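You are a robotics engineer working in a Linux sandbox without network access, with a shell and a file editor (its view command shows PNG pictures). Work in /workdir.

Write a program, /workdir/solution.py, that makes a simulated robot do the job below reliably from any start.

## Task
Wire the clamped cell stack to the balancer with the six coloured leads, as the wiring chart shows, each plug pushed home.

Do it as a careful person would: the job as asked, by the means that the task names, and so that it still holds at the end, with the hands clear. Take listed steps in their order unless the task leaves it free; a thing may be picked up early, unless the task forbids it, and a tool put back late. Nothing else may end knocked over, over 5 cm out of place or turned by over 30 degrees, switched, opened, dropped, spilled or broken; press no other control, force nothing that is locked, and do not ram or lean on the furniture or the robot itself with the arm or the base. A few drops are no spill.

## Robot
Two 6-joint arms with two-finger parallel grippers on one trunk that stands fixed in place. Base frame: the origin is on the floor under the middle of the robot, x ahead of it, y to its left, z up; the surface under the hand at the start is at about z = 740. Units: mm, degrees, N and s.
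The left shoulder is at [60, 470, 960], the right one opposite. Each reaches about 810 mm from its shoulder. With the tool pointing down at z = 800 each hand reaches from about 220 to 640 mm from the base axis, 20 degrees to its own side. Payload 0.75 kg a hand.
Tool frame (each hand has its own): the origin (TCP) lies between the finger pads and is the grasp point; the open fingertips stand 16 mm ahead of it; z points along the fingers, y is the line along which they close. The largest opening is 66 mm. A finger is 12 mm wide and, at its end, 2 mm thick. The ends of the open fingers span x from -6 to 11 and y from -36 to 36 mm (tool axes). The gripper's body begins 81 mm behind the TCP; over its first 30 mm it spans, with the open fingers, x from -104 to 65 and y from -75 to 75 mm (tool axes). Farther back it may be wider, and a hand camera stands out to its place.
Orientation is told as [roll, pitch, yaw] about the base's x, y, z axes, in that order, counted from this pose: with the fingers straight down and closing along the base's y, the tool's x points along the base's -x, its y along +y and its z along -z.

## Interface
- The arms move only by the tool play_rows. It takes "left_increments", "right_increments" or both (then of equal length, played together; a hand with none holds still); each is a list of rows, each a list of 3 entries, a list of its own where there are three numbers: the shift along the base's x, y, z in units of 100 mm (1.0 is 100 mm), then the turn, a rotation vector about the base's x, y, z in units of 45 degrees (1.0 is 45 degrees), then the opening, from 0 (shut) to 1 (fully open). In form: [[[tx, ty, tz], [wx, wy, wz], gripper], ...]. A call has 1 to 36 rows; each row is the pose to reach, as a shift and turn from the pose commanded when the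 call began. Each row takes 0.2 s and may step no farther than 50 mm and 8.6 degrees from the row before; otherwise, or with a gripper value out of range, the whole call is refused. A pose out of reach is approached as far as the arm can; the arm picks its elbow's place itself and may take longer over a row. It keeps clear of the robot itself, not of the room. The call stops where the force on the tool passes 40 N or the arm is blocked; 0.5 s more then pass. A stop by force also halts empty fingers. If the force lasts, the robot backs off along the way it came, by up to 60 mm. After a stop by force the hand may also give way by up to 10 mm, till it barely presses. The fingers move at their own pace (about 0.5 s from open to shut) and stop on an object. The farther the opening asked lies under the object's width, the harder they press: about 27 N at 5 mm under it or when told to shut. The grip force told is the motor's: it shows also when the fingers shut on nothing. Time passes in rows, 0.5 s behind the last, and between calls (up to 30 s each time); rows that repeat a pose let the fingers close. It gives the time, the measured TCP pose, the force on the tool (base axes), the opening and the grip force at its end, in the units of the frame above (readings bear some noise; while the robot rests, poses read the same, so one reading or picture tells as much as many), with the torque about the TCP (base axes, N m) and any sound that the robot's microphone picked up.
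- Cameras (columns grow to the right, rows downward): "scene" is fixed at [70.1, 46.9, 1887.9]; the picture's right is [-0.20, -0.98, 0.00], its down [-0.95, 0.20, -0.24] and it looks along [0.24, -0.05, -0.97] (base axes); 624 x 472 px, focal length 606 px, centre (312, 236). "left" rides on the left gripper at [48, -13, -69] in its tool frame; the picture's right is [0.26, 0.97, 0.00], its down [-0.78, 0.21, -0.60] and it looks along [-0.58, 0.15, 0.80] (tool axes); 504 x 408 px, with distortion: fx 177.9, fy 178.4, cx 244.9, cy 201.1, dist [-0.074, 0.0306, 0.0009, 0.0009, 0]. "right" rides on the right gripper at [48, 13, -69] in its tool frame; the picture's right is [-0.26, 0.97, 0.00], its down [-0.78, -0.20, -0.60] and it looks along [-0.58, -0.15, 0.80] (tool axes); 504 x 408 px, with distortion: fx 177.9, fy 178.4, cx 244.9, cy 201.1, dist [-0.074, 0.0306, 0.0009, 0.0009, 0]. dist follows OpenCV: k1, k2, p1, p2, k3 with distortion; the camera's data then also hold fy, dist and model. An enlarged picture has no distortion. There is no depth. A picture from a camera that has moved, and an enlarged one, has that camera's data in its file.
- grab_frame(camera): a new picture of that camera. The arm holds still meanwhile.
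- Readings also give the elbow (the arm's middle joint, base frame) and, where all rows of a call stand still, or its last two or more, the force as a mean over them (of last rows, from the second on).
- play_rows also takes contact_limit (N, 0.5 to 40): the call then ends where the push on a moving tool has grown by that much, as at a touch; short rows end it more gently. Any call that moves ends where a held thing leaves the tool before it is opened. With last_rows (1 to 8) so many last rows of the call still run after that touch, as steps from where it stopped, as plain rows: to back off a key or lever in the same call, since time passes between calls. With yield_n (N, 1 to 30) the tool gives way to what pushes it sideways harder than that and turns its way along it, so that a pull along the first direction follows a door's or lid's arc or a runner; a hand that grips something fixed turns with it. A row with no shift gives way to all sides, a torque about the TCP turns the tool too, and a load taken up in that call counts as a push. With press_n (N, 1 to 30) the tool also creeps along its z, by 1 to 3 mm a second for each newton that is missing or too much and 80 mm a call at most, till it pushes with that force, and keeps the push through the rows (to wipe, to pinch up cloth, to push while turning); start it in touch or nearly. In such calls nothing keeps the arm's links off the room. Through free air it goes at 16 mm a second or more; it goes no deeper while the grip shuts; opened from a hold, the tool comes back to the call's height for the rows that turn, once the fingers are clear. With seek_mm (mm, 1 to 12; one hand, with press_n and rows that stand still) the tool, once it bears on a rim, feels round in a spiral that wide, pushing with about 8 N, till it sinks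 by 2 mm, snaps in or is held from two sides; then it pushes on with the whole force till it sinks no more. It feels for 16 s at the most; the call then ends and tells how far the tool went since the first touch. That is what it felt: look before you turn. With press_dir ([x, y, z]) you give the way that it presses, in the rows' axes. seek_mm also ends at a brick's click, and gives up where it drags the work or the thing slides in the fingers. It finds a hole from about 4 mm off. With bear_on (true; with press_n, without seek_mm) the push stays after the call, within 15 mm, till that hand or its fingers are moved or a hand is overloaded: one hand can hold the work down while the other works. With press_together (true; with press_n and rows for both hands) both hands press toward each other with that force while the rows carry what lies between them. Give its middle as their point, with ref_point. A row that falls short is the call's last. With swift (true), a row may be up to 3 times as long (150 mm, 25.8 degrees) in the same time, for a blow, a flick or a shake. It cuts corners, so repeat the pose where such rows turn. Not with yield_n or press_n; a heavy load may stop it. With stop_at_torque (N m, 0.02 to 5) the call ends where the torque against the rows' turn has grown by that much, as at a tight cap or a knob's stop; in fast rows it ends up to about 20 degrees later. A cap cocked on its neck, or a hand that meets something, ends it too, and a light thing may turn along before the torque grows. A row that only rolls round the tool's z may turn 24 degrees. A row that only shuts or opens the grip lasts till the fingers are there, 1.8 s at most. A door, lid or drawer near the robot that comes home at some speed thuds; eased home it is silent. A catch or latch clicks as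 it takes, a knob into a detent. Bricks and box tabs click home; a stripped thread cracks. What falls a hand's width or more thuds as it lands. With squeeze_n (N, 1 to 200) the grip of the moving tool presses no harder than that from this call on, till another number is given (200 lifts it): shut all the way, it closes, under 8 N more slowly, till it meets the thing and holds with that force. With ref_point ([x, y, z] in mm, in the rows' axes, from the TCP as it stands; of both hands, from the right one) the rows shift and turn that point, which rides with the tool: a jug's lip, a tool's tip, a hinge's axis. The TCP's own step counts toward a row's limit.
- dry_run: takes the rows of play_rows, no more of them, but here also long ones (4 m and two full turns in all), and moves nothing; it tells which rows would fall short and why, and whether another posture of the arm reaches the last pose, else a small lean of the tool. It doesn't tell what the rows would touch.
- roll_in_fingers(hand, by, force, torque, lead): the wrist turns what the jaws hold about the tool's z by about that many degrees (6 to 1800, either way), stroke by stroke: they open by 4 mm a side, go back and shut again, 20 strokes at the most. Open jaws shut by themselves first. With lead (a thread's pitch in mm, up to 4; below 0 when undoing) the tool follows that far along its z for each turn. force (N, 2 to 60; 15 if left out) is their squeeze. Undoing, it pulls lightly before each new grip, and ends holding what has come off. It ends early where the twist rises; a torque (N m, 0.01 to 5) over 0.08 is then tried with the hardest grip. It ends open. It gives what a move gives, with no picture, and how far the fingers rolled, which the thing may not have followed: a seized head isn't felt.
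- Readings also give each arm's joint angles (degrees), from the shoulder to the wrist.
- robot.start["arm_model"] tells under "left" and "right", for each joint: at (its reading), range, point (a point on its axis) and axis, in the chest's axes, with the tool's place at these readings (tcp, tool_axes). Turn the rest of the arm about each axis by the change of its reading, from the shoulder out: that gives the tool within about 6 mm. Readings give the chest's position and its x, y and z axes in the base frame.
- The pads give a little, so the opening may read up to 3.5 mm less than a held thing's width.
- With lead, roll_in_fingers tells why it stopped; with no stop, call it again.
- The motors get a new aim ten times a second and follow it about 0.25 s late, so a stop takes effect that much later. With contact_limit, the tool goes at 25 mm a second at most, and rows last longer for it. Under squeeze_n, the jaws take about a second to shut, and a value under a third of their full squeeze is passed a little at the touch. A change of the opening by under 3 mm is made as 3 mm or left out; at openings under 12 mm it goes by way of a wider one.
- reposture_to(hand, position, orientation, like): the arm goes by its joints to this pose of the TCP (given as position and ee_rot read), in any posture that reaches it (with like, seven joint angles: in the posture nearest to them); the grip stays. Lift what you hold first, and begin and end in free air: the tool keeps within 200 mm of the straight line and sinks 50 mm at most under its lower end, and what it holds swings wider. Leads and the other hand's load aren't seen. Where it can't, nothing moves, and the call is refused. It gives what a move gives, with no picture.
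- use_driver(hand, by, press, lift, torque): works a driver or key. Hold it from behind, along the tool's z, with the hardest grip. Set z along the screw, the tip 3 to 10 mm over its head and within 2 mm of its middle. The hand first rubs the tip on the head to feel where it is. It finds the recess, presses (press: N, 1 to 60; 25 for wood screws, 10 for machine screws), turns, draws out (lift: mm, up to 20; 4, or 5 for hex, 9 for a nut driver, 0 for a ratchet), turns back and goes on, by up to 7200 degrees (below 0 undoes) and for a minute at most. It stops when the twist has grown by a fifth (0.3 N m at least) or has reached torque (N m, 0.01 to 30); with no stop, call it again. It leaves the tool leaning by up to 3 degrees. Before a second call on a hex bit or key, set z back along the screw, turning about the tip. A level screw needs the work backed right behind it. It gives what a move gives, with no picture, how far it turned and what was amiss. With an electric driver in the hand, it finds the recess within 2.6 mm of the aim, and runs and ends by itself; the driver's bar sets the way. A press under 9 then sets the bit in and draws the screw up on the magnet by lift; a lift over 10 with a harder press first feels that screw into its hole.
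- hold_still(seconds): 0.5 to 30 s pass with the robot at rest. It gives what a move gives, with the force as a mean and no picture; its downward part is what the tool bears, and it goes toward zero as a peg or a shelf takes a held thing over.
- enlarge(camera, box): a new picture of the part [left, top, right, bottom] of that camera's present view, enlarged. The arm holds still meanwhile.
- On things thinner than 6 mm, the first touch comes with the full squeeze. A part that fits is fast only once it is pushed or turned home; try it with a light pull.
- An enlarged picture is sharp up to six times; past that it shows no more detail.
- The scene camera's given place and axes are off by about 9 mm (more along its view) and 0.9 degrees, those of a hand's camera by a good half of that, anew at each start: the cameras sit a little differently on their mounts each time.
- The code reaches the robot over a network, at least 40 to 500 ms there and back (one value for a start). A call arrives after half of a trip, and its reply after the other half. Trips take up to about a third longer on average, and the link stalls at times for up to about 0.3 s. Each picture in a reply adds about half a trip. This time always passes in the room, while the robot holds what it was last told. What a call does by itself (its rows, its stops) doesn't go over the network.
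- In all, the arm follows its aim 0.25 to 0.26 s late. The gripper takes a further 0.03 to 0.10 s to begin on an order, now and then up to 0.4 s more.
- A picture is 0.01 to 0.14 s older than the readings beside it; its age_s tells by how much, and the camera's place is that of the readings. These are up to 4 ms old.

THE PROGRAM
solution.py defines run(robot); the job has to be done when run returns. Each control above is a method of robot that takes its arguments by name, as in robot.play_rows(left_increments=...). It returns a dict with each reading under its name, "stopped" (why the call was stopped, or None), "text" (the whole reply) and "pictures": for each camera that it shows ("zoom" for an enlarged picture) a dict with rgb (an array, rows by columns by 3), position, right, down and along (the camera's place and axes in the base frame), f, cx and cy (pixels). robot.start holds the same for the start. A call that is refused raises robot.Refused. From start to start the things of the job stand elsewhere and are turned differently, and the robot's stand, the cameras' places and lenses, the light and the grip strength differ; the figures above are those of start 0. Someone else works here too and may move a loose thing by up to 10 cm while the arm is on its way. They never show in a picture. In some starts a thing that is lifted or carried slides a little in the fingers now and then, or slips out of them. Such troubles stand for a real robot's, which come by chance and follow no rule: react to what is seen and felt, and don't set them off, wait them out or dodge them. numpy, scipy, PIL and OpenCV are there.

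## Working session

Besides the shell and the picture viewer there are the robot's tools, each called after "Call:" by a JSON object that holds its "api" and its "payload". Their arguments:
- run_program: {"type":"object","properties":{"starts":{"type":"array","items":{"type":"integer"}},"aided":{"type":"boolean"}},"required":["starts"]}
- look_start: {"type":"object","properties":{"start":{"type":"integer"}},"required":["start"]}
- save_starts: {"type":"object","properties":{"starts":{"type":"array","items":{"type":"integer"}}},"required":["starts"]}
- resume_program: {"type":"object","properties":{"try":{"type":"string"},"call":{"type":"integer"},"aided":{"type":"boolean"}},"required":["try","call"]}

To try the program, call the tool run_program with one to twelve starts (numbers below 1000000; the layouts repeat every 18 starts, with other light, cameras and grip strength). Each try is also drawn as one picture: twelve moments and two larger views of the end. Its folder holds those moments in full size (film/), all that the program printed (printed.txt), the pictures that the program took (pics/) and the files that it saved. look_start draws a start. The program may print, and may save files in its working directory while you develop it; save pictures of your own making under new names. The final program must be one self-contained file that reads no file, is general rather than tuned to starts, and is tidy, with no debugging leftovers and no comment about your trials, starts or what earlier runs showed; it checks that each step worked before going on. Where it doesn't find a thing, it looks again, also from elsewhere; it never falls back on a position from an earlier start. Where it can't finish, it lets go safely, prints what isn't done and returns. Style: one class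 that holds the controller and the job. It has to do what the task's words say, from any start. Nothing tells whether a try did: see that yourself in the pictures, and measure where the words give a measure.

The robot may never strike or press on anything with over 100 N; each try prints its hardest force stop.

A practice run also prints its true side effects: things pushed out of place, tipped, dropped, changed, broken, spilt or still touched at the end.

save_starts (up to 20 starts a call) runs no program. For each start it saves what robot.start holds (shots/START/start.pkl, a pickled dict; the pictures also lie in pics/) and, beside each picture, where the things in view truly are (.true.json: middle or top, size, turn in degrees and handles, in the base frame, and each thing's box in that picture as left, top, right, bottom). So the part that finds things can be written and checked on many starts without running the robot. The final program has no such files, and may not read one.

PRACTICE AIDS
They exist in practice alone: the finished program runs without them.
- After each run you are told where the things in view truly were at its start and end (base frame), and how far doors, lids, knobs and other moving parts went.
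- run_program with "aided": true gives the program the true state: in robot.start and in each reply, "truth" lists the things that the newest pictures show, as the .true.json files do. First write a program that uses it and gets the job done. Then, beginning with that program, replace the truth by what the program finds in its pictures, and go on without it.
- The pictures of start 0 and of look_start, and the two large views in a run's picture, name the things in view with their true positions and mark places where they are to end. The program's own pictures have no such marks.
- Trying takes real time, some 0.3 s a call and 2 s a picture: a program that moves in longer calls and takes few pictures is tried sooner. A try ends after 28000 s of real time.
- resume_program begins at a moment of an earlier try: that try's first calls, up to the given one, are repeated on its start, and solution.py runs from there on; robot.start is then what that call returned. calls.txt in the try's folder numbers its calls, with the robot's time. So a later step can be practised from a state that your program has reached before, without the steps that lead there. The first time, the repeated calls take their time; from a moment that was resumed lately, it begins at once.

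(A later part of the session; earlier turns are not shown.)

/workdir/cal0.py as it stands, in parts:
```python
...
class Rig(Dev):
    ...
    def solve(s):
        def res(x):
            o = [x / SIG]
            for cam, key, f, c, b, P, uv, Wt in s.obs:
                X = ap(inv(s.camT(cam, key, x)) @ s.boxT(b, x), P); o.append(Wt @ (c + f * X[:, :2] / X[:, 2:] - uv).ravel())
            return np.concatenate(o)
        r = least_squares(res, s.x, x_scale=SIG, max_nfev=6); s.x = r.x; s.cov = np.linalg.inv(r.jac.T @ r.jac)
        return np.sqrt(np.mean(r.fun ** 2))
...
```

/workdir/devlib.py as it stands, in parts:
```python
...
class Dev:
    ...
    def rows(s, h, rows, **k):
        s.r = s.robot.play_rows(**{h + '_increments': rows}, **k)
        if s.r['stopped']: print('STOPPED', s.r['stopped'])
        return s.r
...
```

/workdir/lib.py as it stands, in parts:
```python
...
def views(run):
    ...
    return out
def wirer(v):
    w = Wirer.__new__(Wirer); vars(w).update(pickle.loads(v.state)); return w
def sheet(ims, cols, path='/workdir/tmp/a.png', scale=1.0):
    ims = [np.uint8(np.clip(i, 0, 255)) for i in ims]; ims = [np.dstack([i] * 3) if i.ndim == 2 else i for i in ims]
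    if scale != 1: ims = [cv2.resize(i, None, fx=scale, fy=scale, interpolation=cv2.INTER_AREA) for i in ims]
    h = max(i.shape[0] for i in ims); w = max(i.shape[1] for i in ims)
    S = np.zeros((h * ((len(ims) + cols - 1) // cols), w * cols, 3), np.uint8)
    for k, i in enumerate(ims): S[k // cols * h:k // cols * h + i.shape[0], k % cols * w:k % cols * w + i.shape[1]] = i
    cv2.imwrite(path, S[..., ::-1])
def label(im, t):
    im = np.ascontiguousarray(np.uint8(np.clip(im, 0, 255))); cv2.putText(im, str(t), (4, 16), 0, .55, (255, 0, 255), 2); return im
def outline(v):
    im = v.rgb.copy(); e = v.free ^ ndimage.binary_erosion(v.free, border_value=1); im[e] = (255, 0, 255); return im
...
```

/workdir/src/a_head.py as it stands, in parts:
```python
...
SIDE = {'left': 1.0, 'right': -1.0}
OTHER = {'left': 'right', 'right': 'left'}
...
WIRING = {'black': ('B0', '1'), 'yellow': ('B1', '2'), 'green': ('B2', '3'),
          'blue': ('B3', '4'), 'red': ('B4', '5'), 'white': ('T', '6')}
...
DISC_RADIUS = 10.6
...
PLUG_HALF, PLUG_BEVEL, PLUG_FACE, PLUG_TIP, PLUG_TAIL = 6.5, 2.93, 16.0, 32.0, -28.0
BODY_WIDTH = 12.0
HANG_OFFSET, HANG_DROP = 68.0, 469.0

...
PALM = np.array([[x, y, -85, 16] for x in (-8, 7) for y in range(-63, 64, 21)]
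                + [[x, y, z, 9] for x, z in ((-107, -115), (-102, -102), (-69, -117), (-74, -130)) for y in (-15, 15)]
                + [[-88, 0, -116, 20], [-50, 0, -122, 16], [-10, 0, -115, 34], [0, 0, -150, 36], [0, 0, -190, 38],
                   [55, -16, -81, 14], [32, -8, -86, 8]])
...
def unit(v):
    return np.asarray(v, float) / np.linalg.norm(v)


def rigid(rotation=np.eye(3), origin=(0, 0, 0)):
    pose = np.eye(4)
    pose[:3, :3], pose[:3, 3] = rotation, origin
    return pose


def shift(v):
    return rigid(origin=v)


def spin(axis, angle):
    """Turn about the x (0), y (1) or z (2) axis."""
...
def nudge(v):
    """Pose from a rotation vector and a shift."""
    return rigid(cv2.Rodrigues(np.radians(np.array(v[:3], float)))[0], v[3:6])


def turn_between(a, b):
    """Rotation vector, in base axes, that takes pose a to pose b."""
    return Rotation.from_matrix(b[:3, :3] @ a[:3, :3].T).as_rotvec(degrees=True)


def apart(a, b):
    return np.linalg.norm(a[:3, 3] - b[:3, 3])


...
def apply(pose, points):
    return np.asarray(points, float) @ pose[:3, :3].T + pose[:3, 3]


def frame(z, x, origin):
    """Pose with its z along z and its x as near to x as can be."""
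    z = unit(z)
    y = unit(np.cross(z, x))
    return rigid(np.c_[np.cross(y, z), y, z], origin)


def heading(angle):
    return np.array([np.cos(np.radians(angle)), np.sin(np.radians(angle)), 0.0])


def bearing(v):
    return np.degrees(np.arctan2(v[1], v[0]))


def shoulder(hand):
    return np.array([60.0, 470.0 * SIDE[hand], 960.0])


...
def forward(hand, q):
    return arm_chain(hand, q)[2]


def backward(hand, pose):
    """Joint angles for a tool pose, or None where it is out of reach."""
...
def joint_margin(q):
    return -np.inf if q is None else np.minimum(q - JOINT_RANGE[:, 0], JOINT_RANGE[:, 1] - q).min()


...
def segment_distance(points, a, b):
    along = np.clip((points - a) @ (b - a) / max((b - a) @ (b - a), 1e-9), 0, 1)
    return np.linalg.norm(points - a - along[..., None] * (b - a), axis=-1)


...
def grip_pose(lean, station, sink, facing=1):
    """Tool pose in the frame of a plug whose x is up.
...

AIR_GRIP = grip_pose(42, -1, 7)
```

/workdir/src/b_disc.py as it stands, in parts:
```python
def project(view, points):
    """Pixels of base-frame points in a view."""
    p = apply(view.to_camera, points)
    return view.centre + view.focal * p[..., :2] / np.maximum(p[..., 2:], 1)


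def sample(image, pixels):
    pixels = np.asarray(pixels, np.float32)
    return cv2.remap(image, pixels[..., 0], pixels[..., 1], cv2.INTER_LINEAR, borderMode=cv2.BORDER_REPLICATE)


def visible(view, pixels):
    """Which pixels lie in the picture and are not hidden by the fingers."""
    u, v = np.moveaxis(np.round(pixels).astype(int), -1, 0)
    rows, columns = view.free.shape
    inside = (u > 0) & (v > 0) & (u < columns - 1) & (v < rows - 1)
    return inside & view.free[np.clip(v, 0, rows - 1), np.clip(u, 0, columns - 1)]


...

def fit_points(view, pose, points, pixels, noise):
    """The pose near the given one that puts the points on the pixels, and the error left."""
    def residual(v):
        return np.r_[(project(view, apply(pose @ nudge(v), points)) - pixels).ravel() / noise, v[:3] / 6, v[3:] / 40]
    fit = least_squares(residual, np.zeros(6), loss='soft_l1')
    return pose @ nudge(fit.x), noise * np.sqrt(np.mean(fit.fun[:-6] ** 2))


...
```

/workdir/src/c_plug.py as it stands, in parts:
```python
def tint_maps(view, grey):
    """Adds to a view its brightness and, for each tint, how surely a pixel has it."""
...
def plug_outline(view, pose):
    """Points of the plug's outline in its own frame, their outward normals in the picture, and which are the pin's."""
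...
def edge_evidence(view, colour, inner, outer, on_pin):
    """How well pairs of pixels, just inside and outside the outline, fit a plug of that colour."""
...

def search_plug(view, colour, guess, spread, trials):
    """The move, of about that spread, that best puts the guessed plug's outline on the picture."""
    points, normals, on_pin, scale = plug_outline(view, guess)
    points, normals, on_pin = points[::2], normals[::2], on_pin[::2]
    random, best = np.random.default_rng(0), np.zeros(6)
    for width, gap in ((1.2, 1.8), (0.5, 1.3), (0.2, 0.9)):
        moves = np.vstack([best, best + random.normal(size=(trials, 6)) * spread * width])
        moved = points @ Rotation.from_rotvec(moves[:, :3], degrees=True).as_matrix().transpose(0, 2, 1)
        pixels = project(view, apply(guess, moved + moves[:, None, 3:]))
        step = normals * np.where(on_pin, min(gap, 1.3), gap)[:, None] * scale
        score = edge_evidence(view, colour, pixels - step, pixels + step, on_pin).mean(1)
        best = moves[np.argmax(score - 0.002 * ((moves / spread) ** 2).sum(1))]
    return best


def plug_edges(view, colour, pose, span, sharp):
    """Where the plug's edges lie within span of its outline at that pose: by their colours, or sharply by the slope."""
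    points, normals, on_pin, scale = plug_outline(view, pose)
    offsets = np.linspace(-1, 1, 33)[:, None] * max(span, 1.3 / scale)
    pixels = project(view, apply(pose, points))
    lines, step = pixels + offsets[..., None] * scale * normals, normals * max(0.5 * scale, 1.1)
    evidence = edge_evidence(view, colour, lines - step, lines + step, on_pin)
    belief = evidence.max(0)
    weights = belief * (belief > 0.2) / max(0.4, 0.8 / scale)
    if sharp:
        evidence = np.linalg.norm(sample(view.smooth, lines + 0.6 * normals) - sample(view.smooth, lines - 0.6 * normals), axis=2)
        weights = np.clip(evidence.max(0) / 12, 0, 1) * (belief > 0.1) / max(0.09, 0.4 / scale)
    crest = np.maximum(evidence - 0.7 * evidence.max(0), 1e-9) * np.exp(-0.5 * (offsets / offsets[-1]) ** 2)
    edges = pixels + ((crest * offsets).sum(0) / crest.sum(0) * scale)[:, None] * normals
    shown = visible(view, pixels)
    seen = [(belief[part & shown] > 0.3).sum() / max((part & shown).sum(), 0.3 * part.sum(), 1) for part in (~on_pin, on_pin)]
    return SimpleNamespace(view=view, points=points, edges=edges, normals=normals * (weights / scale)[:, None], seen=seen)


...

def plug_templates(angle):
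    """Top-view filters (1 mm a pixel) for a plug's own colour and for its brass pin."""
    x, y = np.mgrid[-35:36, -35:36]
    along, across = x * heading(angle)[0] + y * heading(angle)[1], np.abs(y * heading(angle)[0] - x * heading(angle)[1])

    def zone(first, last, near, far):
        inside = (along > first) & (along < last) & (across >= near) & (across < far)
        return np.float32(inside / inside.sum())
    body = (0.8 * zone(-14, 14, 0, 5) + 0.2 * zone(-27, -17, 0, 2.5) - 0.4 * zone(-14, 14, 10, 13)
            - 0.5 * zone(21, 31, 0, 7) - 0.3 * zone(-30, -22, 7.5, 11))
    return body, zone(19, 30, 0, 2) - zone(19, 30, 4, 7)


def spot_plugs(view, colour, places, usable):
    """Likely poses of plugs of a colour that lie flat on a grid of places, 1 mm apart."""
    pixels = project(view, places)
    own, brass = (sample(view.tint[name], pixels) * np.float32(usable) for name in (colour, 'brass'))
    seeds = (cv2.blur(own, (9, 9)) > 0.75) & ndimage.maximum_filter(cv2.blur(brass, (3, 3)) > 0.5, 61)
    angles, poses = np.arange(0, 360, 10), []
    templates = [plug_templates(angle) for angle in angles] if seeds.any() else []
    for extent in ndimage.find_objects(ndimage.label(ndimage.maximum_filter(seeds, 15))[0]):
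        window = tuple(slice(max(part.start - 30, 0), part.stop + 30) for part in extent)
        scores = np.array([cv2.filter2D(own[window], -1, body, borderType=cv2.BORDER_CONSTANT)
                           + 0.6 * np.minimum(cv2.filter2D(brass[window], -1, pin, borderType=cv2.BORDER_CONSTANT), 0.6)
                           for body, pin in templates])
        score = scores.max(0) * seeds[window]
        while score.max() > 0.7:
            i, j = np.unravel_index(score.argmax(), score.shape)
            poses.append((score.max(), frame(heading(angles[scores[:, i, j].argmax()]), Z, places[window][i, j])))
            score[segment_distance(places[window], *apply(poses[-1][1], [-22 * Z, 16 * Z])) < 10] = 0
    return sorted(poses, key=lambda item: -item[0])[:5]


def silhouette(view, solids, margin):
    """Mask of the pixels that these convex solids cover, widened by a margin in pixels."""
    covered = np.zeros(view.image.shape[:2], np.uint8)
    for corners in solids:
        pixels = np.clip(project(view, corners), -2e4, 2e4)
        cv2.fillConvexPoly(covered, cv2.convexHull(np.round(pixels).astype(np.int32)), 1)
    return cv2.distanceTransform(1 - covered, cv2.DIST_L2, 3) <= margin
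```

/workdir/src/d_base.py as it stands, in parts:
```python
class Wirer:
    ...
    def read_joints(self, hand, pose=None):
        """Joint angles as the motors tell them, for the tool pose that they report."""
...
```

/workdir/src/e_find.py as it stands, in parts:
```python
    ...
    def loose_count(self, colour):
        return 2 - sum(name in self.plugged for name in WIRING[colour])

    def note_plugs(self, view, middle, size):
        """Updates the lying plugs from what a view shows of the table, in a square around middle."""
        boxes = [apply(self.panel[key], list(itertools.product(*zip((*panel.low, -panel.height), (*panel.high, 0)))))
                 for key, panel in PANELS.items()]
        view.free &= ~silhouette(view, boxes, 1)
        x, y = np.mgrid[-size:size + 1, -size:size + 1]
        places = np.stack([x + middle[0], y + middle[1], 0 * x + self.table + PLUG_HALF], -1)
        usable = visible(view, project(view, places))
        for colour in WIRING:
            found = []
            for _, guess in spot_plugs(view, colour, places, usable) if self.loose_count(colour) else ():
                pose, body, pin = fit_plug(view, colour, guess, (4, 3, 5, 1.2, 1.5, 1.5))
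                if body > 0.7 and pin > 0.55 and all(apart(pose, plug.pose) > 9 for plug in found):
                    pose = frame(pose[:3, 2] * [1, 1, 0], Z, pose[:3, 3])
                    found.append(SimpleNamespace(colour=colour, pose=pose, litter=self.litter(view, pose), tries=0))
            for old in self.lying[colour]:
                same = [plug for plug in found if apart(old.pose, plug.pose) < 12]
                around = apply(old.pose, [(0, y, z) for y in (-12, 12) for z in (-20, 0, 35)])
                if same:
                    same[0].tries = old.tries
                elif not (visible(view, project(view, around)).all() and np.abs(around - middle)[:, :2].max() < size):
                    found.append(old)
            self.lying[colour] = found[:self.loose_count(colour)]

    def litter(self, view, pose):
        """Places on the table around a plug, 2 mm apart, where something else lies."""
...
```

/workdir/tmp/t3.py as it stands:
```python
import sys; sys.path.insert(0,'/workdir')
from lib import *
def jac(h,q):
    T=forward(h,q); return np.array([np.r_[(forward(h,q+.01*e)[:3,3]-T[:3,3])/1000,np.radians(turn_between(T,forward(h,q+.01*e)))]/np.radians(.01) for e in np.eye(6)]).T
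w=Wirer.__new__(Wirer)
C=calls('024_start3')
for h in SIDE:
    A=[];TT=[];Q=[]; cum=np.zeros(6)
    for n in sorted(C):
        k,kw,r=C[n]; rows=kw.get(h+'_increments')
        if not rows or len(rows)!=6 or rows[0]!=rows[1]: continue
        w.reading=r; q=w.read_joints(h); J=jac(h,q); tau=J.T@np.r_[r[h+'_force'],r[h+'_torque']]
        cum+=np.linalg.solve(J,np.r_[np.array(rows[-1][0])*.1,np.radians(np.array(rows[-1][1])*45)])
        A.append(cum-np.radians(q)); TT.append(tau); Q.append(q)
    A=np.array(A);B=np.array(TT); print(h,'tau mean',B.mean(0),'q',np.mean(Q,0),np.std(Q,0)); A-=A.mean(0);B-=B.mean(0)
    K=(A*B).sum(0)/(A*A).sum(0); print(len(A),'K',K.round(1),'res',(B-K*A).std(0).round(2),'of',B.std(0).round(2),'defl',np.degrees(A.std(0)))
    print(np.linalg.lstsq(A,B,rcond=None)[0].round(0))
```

```bash
cd /workdir; cat > tmp/t4.py <<'E'
exec(open('/workdir/tmp/t3.py').read().split('for h in SIDE')[0])
for h in SIDE:
    D=[];W=[];cum=np.zeros(6);T0=None
    for n in sorted(C):
        k,kw,r=C[n]; rows=kw.get(h+'_increments')
        if not rows or len(rows)!=6 or rows[0]!=rows[1]: continue
        w.reading=r; q=w.read_joints(h); T=forward(h,q); T0=T if T0 is None else T0
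        cum+=np.r_[np.array(rows[-1][0])*100,np.array(rows[-1][1])*45]
        act=np.r_[T[:3,3]-T0[:3,3],turn_between(T0,T)]
        D.append(cum-act); W.append(np.r_[r[h+'_force'],r[h+'_torque']])
        if h=='left' and len(D)<14: print(cum.round(1),act.round(1),W[-1].round(1))
    D=np.array(D);W=np.array(W);D-=D.mean(0);W-=W.mean(0); J=jac(h,q)
    M=np.linalg.lstsq(D,W,rcond=None)[0]; print(M.T.round(2)); print('res',(W-D@M).std(0),W.std(0))
    Dq=np.linalg.solve(J,(D*[.001,.001,.001,np.pi/180,np.pi/180,np.pi/180]).T).T
    f=least_squares(lambda k:((np.linalg.solve(J.T,(Dq*np.exp(k)).T).T+W)*[1,1,1,10,10,10]).ravel(),np.log([43,265,227,10,37,10])); print(np.exp(f.x),f.fun.reshape(-1,6).std(0))
E
python3 tmp/t4.py
```

```text
[ 0.7  1.6  0.8 -1.   0.7  0.4] [0. 0. 0. 0. 0. 0.] [-4.3  3.9 14.3  0.2  0.1  0. ]
[-1.1  1.2  0.9  0.2  0.   0.4] [-0.5 -0.3 -0.2  1.3 -0.8  0.4] [-3.6  2.4 11.2 -0.  -0.   0. ]
[-1.5 -0.3 -1.2  0.5  0.  -0.2] [-0.5 -0.4 -0.2  1.4 -1.  -0. ] [-6.2  5.  14.1  0.1 -0.   0.1]
[-1.6 -0.5  0.  -0.2  1.   0.8] [-0.1 -0.2 -0.1  0.7  0.1  0.9] [-5.4  3.6 13.3  0.1 -0.   0.1]
[-5.4 -3.8 -0.4 -0.3  0.2  0.2] [-0.3 -0.1 -0.2  0.5 -0.7  0.9] [ 1.1  2.4 15.5  0.1  0.2 -0. ]
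[ 4.2 -2.2 -0.9  1.6  0.5  0.5] [-0.2 -1.1 -0.3  2.7  0.1  0.1] [-13.7  11.9  17.9   0.1   0.    0.1]
[-1.  -3.3  0.4  0.1 -1.  -0.5] [-0.3 -0.6 -0.3  1.5 -1.1 -0.7] [-5.4  8.4 19.4  0.3  0.4 -0.1]
[-0.1 -1.9 -0.2  0.1  0.  -0.4] [-0.2 -0.6 -0.3  1.4 -0.8 -0.4] [-8.   9.4 15.6  0.  -0.   0. ]
[ 1.2  1.8  0.8 -0.7  0.6 -0.4] [ 0.2 -0.2 -0.2  0.2 -0.4 -0.5] [-4.1  3.7 15.   0.2  0.1  0. ]
[ 1.8 -2.1  2.3 -0.  -1.  -0.3] [-0.2 -0.6 -0.4  1.4 -1.3 -0.5] [-6.2  8.3 17.1  0.2  0.3 -0.1]
[ 0.1  0.5 -2.5 -0.9  0.2 -0.4] [ 0.2 -0.1 -0.2  0.  -0.7 -0.5] [-5.3  5.7 18.9  0.2  0.3 -0.1]
[ 0.5  1.5 -4.1  0.2  1.  -0.2] [ 0.1 -0.4 -0.3  0.7 -0.4 -0.4] [-7.7  8.1 17.6  0.   0.   0. ]
[-1.6  1.5  0.6  0.7 -0.3 -1.2] [-0.4 -0.6 -0.3  1.7 -1.1 -1. ] [-2.8  3.2 11.3 -0.  -0.  -0. ]
[[-2.04  0.8   0.85  1.77 -2.91  2.33]
 [ 1.32 -0.99 -0.88 -2.79  1.03 -0.53]
 [-0.11 -0.31 -1.45 -1.91 -3.78  2.73]
 [-0.03  0.   -0.04 -0.15 -0.19  0.1 ]
 [-0.05  0.   -0.03 -0.04 -0.36  0.2 ]
 [ 0.05 -0.01  0.01  0.07  0.14 -0.26]]
res [0.93 0.78 1.28 0.07 0.09 0.06] [4.07 3.52 3.39 0.11 0.15 0.1 ]
[  4.56 137.22   0.     0.    16.35   0.  ] [2.73 2.51 2.35 1.08 2.3  1.27]
[[-2.02 -1.04  0.77  0.13 -3.29 -6.55]
 [-0.94 -1.17  0.87 -1.45 -1.25 -1.34]
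 [ 0.51  0.77 -1.63 -0.37 -2.65 -1.11]
 [ 0.01 -0.01  0.02 -0.19  0.08  0.08]
 [-0.07 -0.01 -0.04  0.11 -0.44 -0.47]
 [-0.07 -0.01 -0.03  0.2  -0.12 -0.55]]
res [1.18 1.05 1.27 0.05 0.07 0.04] [3.67 3.27 4.68 0.08 0.2  0.13]
[ 27.55 167.39   0.     2.12  28.6    0.  ] [2.2  2.08 2.54 0.8  2.66 1.28]
```

```bash
cd /workdir; python3 show.py 022_start6 75 84 89 91 95 99 draw=0 s=0.9; python3 - <<'E'
import sys; sys.path.insert(0,'/workdir')
from lib import *
for v in views('022_start6'):
    if v.n in (75,89,91,99): print(v.n,[(t['centre'],t['tilt'],t['yaw']) for t in v.truth if t['name']=='blue plug'], v.target.round(0))
E
```

```text
6
75 [([366.0, -265.0, 746.0], 90, -62.0), ([386.0, -305.0, 746.0], 90, -64.0)] [ 367. -262.  748.]
89 [([326.0, -152.0, 1415.0], 91, 176.0), ([385.0, -155.0, 953.0], 40, -8.0)] [ 398. -151.  944.]
91 [([326.0, -152.0, 1416.0], 91, 173.0), ([385.0, -155.0, 953.0], 40, -8.0)] [ 398. -151.  944.]
99 [([327.0, -152.0, 1416.0], 91, 164.0), ([385.0, -155.0, 953.0], 40, -8.0)] [ 398. -151.  944.]
```

View /workdir/tmp/a.png

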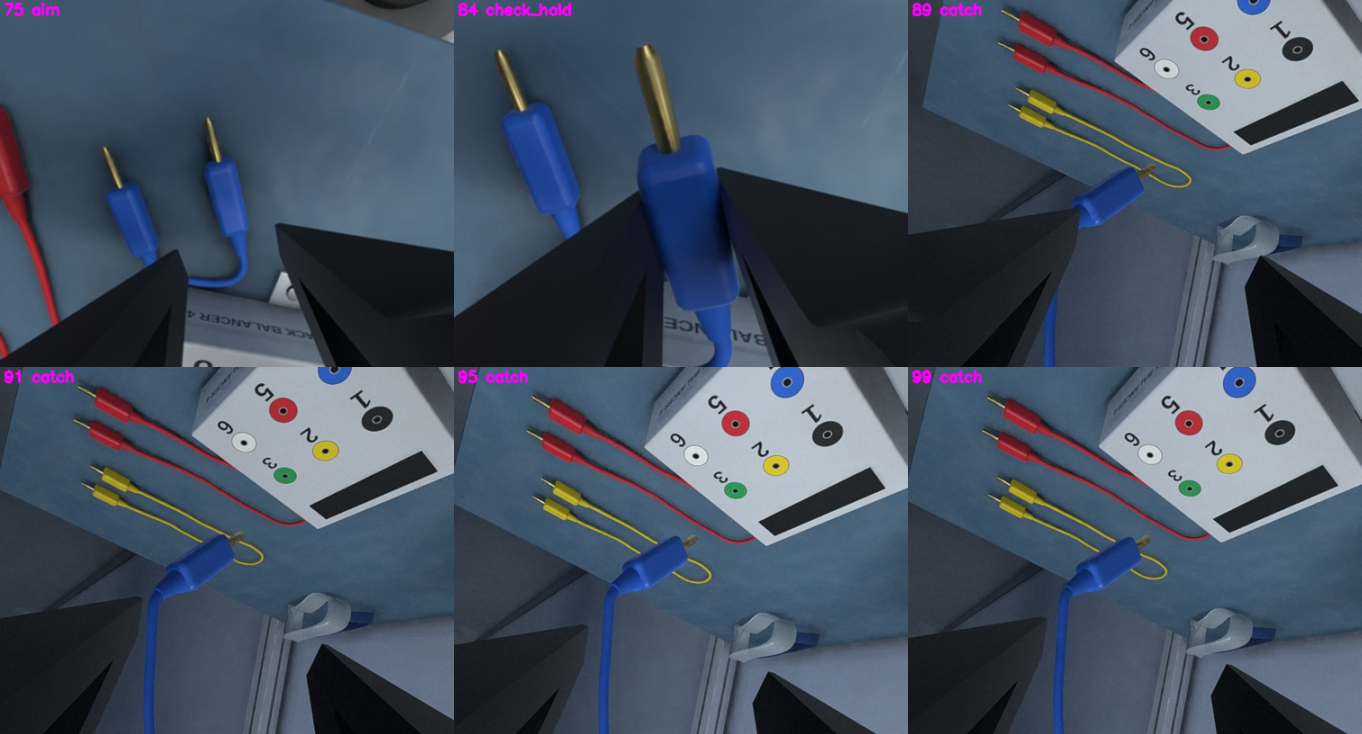

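```bash
cd /workdir; python3 - <<'E'
import sys; sys.path.insert(0,'/workdir')
from lib import *
ims=[]
for run,ns in (('022_start2',(120,133)),('022_start3',(99,)),('020_start4',(262,192)),('020_start2',(156,))):
    ims+=[label(outline(v),v.n) for v in views(run) if v.n in ns]
sheet(ims,3,scale=.9)
E
```

```text
(no output)
```

View /workdir/tmp/a.png

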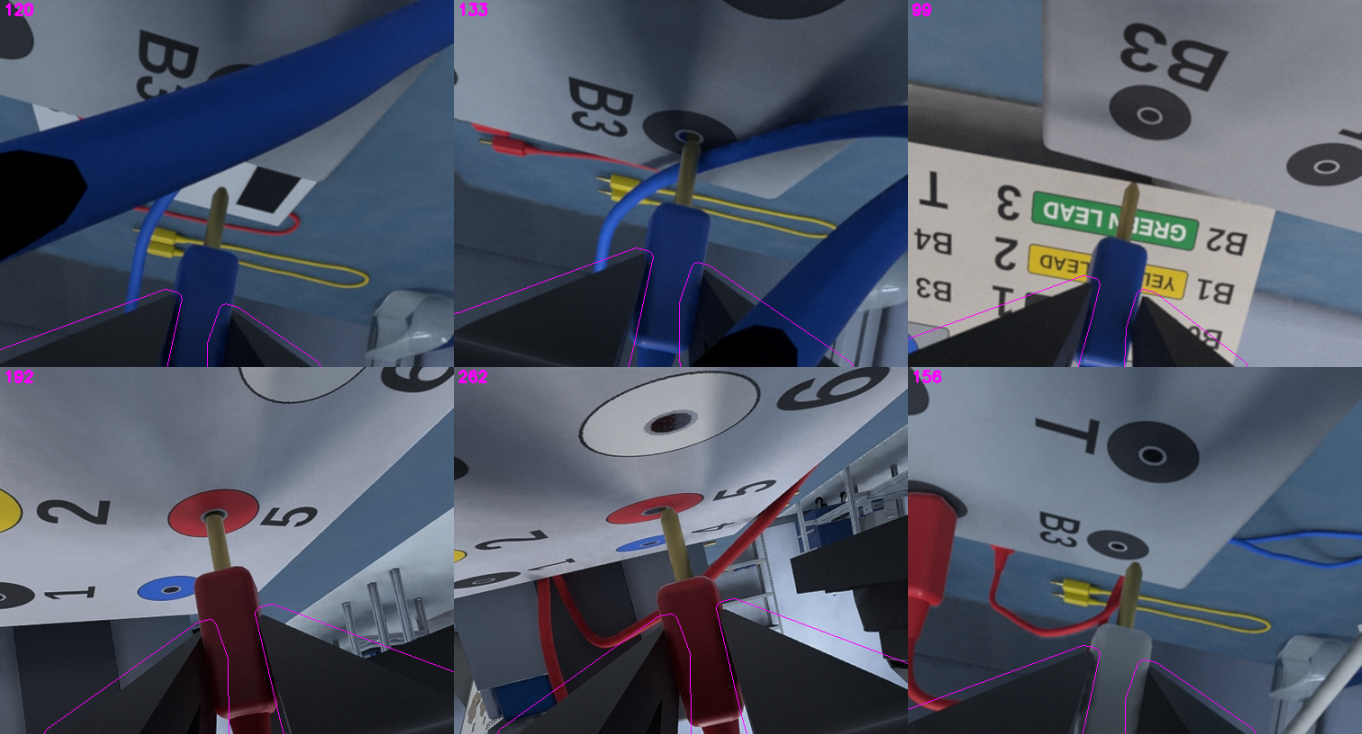

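```bash
cd /workdir; cat > tmp/t5.py <<'E'
import sys; sys.path.insert(0,'/workdir')
from lib import *
def hanging_end(plug):
    tail = -plug[:3, 2]; half = np.arccos(np.clip(-tail[2], -1, 1)) / 2
    return apply(plug, PLUG_TAIL * Z) + 56 * (np.sin(half) * unit(tail * [1, 1, 0]) + (1 - np.cos(half)) * Z) - 486 * Z
def carried(hand, point, rise, yaw):
    ahead = heading(bearing(point - shoulder(hand)) + yaw); c, s = np.cos(np.radians(rise)), np.sin(np.radians(rise))
    return frame(-c * ahead - s * Z, c * Z - s * ahead, point)
h='left'
for lean in (42,0,-25):
  G=grip_pose(lean,-1,6)
  for H in (170,220):
    for x in (290,385,500):
        row=[]
        for y in (450,300,200,150,100,50,0):
            p=np.array([x,y,740+H]); best=(-99,)
            for rise,yaw in itertools.product((70,60,45,30,15,0),(0,-20,20)):
                pl=carried(h,p,rise,yaw); pl=shift(p-hanging_end(pl))@pl; m=joint_margin(backward(h,pl@G))
                if m>best[0]: best=(m,rise)
            row.append('%3.0f/%2d'%best if best[0]>-99 else '   -  ')
        print('lean',lean,'H',H,'x',x,' '.join(row))
print('catch by right')
for H in (170,220):
    for x in (290,385):
        print(H,x,[[int(max(-9,joint_margin(backward('right',carried('right',np.array([x,y,740+H]),90,yaw)@AIR_GRIP)))) for yaw in (-60,-30,0,30,60)] for y in (200,150,100,50,0)])
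E
python3 tmp/t5.py
```

```text
lean 42 H 170 x 290   4/70   8/70   8/70   5/70    -      -      -  
lean 42 H 170 x 385   8/70   8/70    -      -      -      -      -  
lean 42 H 170 x 500    -      -      -      -      -      -      -  
lean 42 H 220 x 290    -      -      -      -      -      -      -  
lean 42 H 220 x 385    -      -      -      -      -      -      -  
lean 42 H 220 x 500    -      -      -      -      -      -      -  
lean 0 H 170 x 290  21/45  50/70  55/60  57/70  54/60  51/60  47/70
lean 0 H 170 x 385  53/60  56/60  54/60  53/60  48/60  47/70  41/70
lean 0 H 170 x 500  53/60  52/60  47/70  46/70  40/70  36/70  27/70
lean 0 H 220 x 290   9/45  56/70  51/70  50/70  50/70  45/70  41/70
lean 0 H 220 x 385  54/70  50/70  52/70  47/70  45/70  39/70  29/70
lean 0 H 220 x 500  50/70  45/70  42/70  36/70  27/70  13/70    -  
lean -25 H 170 x 290   8/15  55/45  56/60  53/45  56/45  53/45  45/45
lean -25 H 170 x 385  52/70  55/60  56/45  54/45  51/45  43/45  40/45
lean -25 H 170 x 500  56/45  53/45  46/45  40/45  40/45  30/60  31/60
lean -25 H 220 x 290   7/70  51/45  54/45  52/60  47/45  41/60  38/60
lean -25 H 220 x 385  55/45  56/60  48/45  44/45  40/60  38/60  37/60
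lean -25 H 220 x 500  46/45  42/60  39/60  38/60  37/60  30/60  25/70
catch by right
170 290 [[-9, 15, 17, 15, -9], [-9, 28, 8, 28, -9], [22, 24, 1, 24, 22], [32, 22, -3, 22, 32], [40, 20, -7, 20, 40]]
170 385 [[-9, -9, 10, -9, -9], [-9, 17, 15, 17, -9], [5, 28, 7, 28, 5], [23, 24, 1, 24, 23], [32, 22, -2, 22, 32]]
220 290 [[-9, 11, 25, 11, -9], [-9, 30, 15, 30, -9], [25, 29, 9, 29, 25], [36, 26, 5, 26, 36], [44, 25, 1, 25, 44]]
220 385 [[-9, -9, -9, -9, -9], [-9, 18, 23, 18, -9], [-9, 31, 15, 31, -9], [25, 29, 9, 29, 25], [35, 26, 5, 26, 35]]
```

```bash
cd /workdir; python3 - <<'E'
import re
def sub(path, old, new, count=1):
    s=open(path).read(); assert old in s, (path, old); open(path,'w').write(s.replace(old,new,count))
def between(path, a, b, new):
    s=open(path).read(); i=s.index(a); j=s.index(b,i) if b else len(s); open(path,'w').write(s[:i]+new+s[j:])
open('tmp/ed.py','w').write('''def sub(path, old, new, count=1):
    path='/workdir/src/'+path; s=open(path).read(); assert old in s, (path, old); open(path,'w').write(s.replace(old,new,count))
def between(path, a, b, new):
    path='/workdir/src/'+path; s=open(path).read(); i=s.index(a); j=s.index(b,i) if b else len(s); open(path,'w').write(s[:i]+new+s[j:])
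''')
exec(open('tmp/ed.py').read())
sub('a_head.py','HANG_OFFSET, HANG_DROP = 68.0, 469.0','HANG_LENGTH, CABLE_BEND = 486.0, 28.0')
sub('a_head.py','AIR_GRIP = grip_pose(42, -1, 7)\n','''def hanging_cable(plug):
    """Points along a lead that hangs from a plug in that pose; the last is the middle of its far plug."""
    tail = -plug[:3, 2]
    outward = tail * [1, 1, 0] / max(np.hypot(*tail[:2]), 1e-6)
    first = np.arccos(np.clip(-tail[2], -0.999, 1)) / 2
    lengths = np.r_[np.arange(10, 130, 15), HANG_LENGTH]
    angles = 2 * np.arctan(np.tan(first / 2) * np.exp(-lengths / CABLE_BEND))
    out, up = 2 * CABLE_BEND * (np.sin(first) - np.sin(angles)), 2 * CABLE_BEND * (np.cos(angles) - np.cos(first)) - lengths
    return apply(plug, PLUG_TAIL * Z) + out[:, None] * outward + up[:, None] * Z


def cable_gap(hand, tool, cable):
    """Least gap between a cable, given as a chain of points, and the body of the hand."""
    spheres = PALM * [1, SIDE[hand], 1, 1]
    centres = apply(tool, spheres[:, :3])
    return min((segment_distance(centres, a, b) - spheres[:, 3]).min() for a, b in zip(cable, cable[1:]))


AIR_GRIP = grip_pose(42, -1, 8)
''')
sub('b_disc.py','def fit_points(','''def locate_disc(view, middle):
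    """Middle of the level disc that is seen at that point, with the distance that its size tells; or None."""
    rim = DISC_RADIUS * np.array([heading(a) for a in range(0, 360, 4)])
    scale, move = view.focal / np.linalg.norm(middle - view.camera[:3, 3]), np.zeros(3)
    for span in (0.8, 0.5, 0.4):
        pixels = project(view, middle + move + rim)
        normals = (np.roll(pixels, -1, 0) - np.roll(pixels, 1, 0)) @ [[0, 1], [-1, 0]]
        normals /= np.linalg.norm(normals, axis=1)[:, None]
        offsets = np.linspace(-1, 1, 33)[:, None] * max(span * scale, 2)
        lines = pixels + offsets[..., None] * normals
        slope = (sample(view.smooth, lines + 0.6 * normals) - sample(view.smooth, lines - 0.6 * normals)).sum(2)
        crest = np.maximum(slope - 0.7 * slope.max(0), 1e-9)
        edges = pixels + ((crest * offsets).sum(0) / crest.sum(0))[:, None] * normals
        good = (slope.max(0) > 12) & visible(view, pixels)

        def residual(v):
            return np.r_[((project(view, middle + v + rim) - edges) * normals).sum(1)[good] / scale / 0.08, v / 2.5]
        fit = least_squares(residual, move, loss='cauchy')
        move = fit.x
    return middle + move if (np.abs(fit.fun[:-3]) < 1).sum() > 35 else None


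def fit_points(''')
between('c_plug.py','def search_plug','def plug_edges','''def search_plug(view, colour, guess, spread, trials):
    """How well, and by which move of about that spread, the guessed plug's outline can be put on the picture."""
    points, normals, on_pin, scale = plug_outline(view, guess)
    points, normals, on_pin = points[::2], normals[::2], on_pin[::2]
    random, best = np.random.default_rng(0), np.zeros(6)
    for width, gap in ((1.2, 1.8), (0.5, 1.3), (0.2, 0.9)):
        moves = np.vstack([best, best + random.normal(size=(trials, 6)) * spread * width])
        moved = points @ Rotation.from_rotvec(moves[:, :3], degrees=True).as_matrix().transpose(0, 2, 1)
        pixels = project(view, apply(guess, moved + moves[:, None, 3:]))
        step = normals * np.where(on_pin, min(gap, 1.3), gap)[:, None] * scale
        score = edge_evidence(view, colour, pixels - step, pixels + step, on_pin).mean(1)
        score -= 0.002 * ((moves / spread) ** 2).sum(1)
        best = moves[np.argmax(score)]
    return score.max(), best


''')
between('c_plug.py',"    return SimpleNamespace(view=view, points",'def plug_templates','''    return points, edges, normals * (weights / scale)[:, None], seen


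def fit_plug(view, colour, guess, spread, reach=1.0, trials=600):
    """Fits the plug's outline to a view.

    spread is the expected error of the guess (three turns, three shifts, in the plug's frame); the search goes
    reach times as far. Gives the pose, the shares of the body's and the pin's outline that were seen, and the
    share of the edges that it matches closely.
    """
    spread = np.array(spread, float)
    best = search_plug(view, colour, guess, spread * reach, trials)[1]
    for span, sharp in ((2.0, False), (1.2, False), (0.8, False), (0.7, True), (0.5, True), (0.4, True), (0.4, True)):
        points, edges, gauges, (body, pin) = plug_edges(view, colour, guess @ nudge(best), span, sharp)

        def residual(v):
            errors = ((project(view, apply(guess @ nudge(v), points)) - edges) * gauges).sum(1)
            return np.r_[np.sign(errors) * np.sqrt(np.log1p(errors ** 2)), v / spread]
        best = least_squares(residual, best, x_scale=spread, max_nfev=8).x
    used = gauges.any(1)
    match = np.exp(-residual(best)[:-6][used] ** 2).sum() / max(used.sum(), 1)
    return SimpleNamespace(pose=guess @ nudge(best), body=body, pin=pin, match=match)


''')
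between('c_plug.py','def spot_plugs','def silhouette','''def spot_plugs(view, colour, plane, size):
    """Likely poses of plugs of a colour that lie in the x-y plane of a pose, within size of its origin."""
    x, y = np.mgrid[-size:size + 1, -size:size + 1]
    places = np.stack([x, y, 0 * x], -1)
    pixels = project(view, apply(plane, places))
    own, brass = (sample(view.tint[name], pixels) * np.float32(visible(view, pixels)) for name in (colour, 'brass'))
    seeds = (cv2.blur(own, (9, 9)) > 0.75) & ndimage.maximum_filter(cv2.blur(brass, (3, 3)) > 0.5, 61)
    angles, poses = np.arange(0, 360, 10), []
    templates = [plug_templates(angle) for angle in angles] if seeds.any() else []
    for extent in ndimage.find_objects(ndimage.label(ndimage.maximum_filter(seeds, 15))[0]):
        window = tuple(slice(max(part.start - 30, 0), part.stop + 30) for part in extent)
        scores = np.array([cv2.filter2D(own[window], -1, body, borderType=cv2.BORDER_CONSTANT)
                           + 0.6 * np.minimum(cv2.filter2D(brass[window], -1, pin, borderType=cv2.BORDER_CONSTANT), 0.6)
                           for body, pin in templates])
        score = scores.max(0) * seeds[window]
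        while score.max() > 0.7:
            i, j = np.unravel_index(score.argmax(), score.shape)
            poses.append((score.max(), frame(heading(angles[scores[:, i, j].argmax()]), Z, places[window][i, j])))
            score[segment_distance(places[window], *apply(poses[-1][1], [-22 * Z, 16 * Z])) < 10] = 0
    return [plane @ pose for _, pose in sorted(poses, key=lambda item: -item[0])[:5]]


def find_loose_plug(view, colour, middle, size):
    """Pose of the plug that a view shows near a point, whichever way it points; or None."""
    eye, spread, guesses = view.camera[:3, 3], np.array([4, 12, 15, 9, 1.5, 2.5]), []
    for flat in spot_plugs(view, colour, frame(eye - middle, Z, middle), size):
        for pitch, scale in itertools.product((0, -25, 25, -50, 50), (0.87, 1, 1.15)):
            guess = rigid(flat[:3, :3], eye + scale * (flat[:3, 3] - eye)) @ spin(1, pitch)
            score, move = search_plug(view, colour, guess, spread, 300)
            guesses.append((score, guess @ nudge(move)))
    fits = [fit_plug(view, colour, guess, 2 * spread, 0.3) for _, guess in sorted(guesses, key=lambda item: -item[0])[:6]]
    fits = [fit for fit in fits if fit.body > 0.6 and fit.pin > 0.5]
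    return max(fits, key=lambda fit: fit.match * (2 * fit.body + fit.pin)).pose if fits else None


''')
between('e_find.py',"        x, y = np.mgrid[-size","            for old in",'''        for colour in WIRING:
            found = []
            plane = shift((middle[0], middle[1], self.table + PLUG_HALF))
            for guess in spot_plugs(view, colour, plane, size) if self.loose_count(colour) else ():
                fit = fit_plug(view, colour, guess, (4, 3, 5, 1.2, 1.5, 1.5))
                if fit.body > 0.7 and fit.pin > 0.55 and all(apart(fit.pose, plug.pose) > 9 for plug in found):
                    pose = frame(fit.pose[:3, 2] * [1, 1, 0], Z, fit.pose[:3, 3])
                    found.append(SimpleNamespace(colour=colour, pose=pose, litter=self.litter(view, pose)))
''')
between('e_find.py',"                same = [plug","            self.lying[colour] = found",'''                around = apply(old.pose, [(0, y, z) for y in (-12, 12) for z in (-20, 0, 35)])
                in_sight = visible(view, project(view, around)).all() and np.abs(around - middle)[:, :2].max() < size
                if not in_sight and all(apart(old.pose, plug.pose) > 12 for plug in found):
                    found.append(old)
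''')
sub('lib.py',"def wirer(v):","def prep(v):\n    w = wirer(v); tint_maps(v, w.grey[v.hand]); return w\ndef wirer(v):")
E
cat > tmp/t6.py <<'E'
import sys; sys.path.insert(0,'/workdir')
from lib import *
import time
for run in ('021_start2','021_start4','022_start2','022_start3','022_start6'):
    for v in views(run):
        if not (v.tag.startswith('catch') or v.tag.startswith('run')): continue
        if run[:3]=='021' and v.n%8>1 and v.n<105: continue
        w=prep(v); c=w.held[OTHER[v.hand]].colour; t0=time.time()
        p=find_loose_plug(v,c,v.target,90); dt=time.time()-t0
        t=min([t for t in v.truth if t['name']==c+' plug'],key=lambda t:t['centre'][2])
        if p is None: print(run,v.n,None,t); continue
        f=fit_plug(v,c,p,(4,12,15,9,2,2),.1); ray=unit(p[:3,3]-v.camera[:3,3]); e=apply(p,2*Z)-t['centre']
        print(run,v.n,'err',e.round(1),'depth %.1f'%(e@ray),'tilt %.0f vs %s'%(np.degrees(np.arccos(-p[2,2])),t['tilt']),'seen %.2f %.2f match %.2f'%(f.body,f.pin,f.match),'d%.0f'%apart(p,v.camera),'%.1fs'%dt)
E
python3 tmp/t6.py
```

```text
Traceback (most recent call last):
  File "<stdin>", line 148, in <module>
  File "<string>", line 2, in sub
FileNotFoundError: [Errno 2] No such file or directory: '/workdir/src/lib.py'
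Traceback (most recent call last):
  File "/workdir/tmp/t6.py", line 8, in <module>
    w=prep(v); c=w.held[OTHER[v.hand]].colour; t0=time.time()
      ^^^^
NameError: name 'prep' is not defined
```

```bash
cd /workdir; cat >> lib.py <<'E'
def prep(v):
    w = wirer(v); tint_maps(v, w.grey[v.hand]); return w
E
python3 tmp/t6.py
```

```text
021_start2 89 err [ 4.1 -2.  -2.2] depth 4.2 tilt 2 vs 2 seen 1.00 1.00 match 0.90 d171 0.6s
021_start2 97 err [ 4.  -0.6 -2.4] depth 3.2 tilt 2 vs 2 seen 1.00 1.00 match 0.90 d163 0.6s
021_start4 96 err [ 1.   3.7 -0.9] depth -2.2 tilt 2 vs 1 seen 1.00 1.00 match 0.87 d198 0.6s
021_start4 104 err [ 1.5  3.1 -1.2] depth -1.3 tilt 4 vs 2 seen 1.00 0.98 match 0.90 d194 0.6s
021_start4 106 err [ 1.4  3.3 -1.2] depth -1.5 tilt 4 vs 2 seen 1.00 0.98 match 0.91 d193 0.6s
021_start4 108 err [ 1.2  3.8 -0.7] depth -2.1 tilt 3 vs 2 seen 1.00 1.00 match 0.89 d192 0.6s
022_start2 88 err [ 1.7  0.9 -0.7] depth -0.3 tilt 3 vs 3 seen 1.00 0.98 match 0.66 d173 0.6s
022_start2 90 err [ 1.6  1.7 -0.6] depth -0.8 tilt 3 vs 3 seen 1.00 0.98 match 0.75 d157 0.6s
022_start2 106 err [0.2 4.  0.1] depth 2.0 tilt 17 vs 17 seen 1.00 1.00 match 0.87 d163 0.6s
022_start2 108 err [-0.9  3.  -0.4] depth 1.3 tilt 17 vs 17 seen 1.00 1.00 match 0.78 d140 0.6s
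022_start3 85 err [ 0.2  0.7 -1.3] depth -0.1 tilt 2 vs 2 seen 1.00 0.94 match 0.79 d195 0.6s
022_start3 87 err [-0.4  2.7 -0.5] depth -2.4 tilt 2 vs 2 seen 1.00 0.98 match 0.79 d167 0.6s
022_start6 89 err [ 1.9  4.3 -1.1] depth -2.4 tilt 40 vs 40 seen 1.00 1.00 match 0.76 d163 0.6s
022_start6 91 err [ 1.8  4.5 -0.7] depth -2.4 tilt 39 vs 40 seen 1.00 0.97 match 0.82 d168 0.6s
022_start6 93 err [ 1.4  4.4 -0.7] depth -2.5 tilt 40 vs 40 seen 1.00 1.00 match 0.80 d176 0.6s
022_start6 95 err [ 1.8  4.1 -1.1] depth -1.8 tilt 40 vs 40 seen 1.00 1.00 match 0.79 d179 0.6s
022_start6 97 err [ 1.8  4.1 -1.3] depth -1.8 tilt 40 vs 40 seen 1.00 1.00 match 0.74 d179 0.6s
022_start6 99 err [ 1.7  4.5 -0.8] depth -2.3 tilt 40 vs 40 seen 1.00 1.00 match 0.82 d178 0.6s
```

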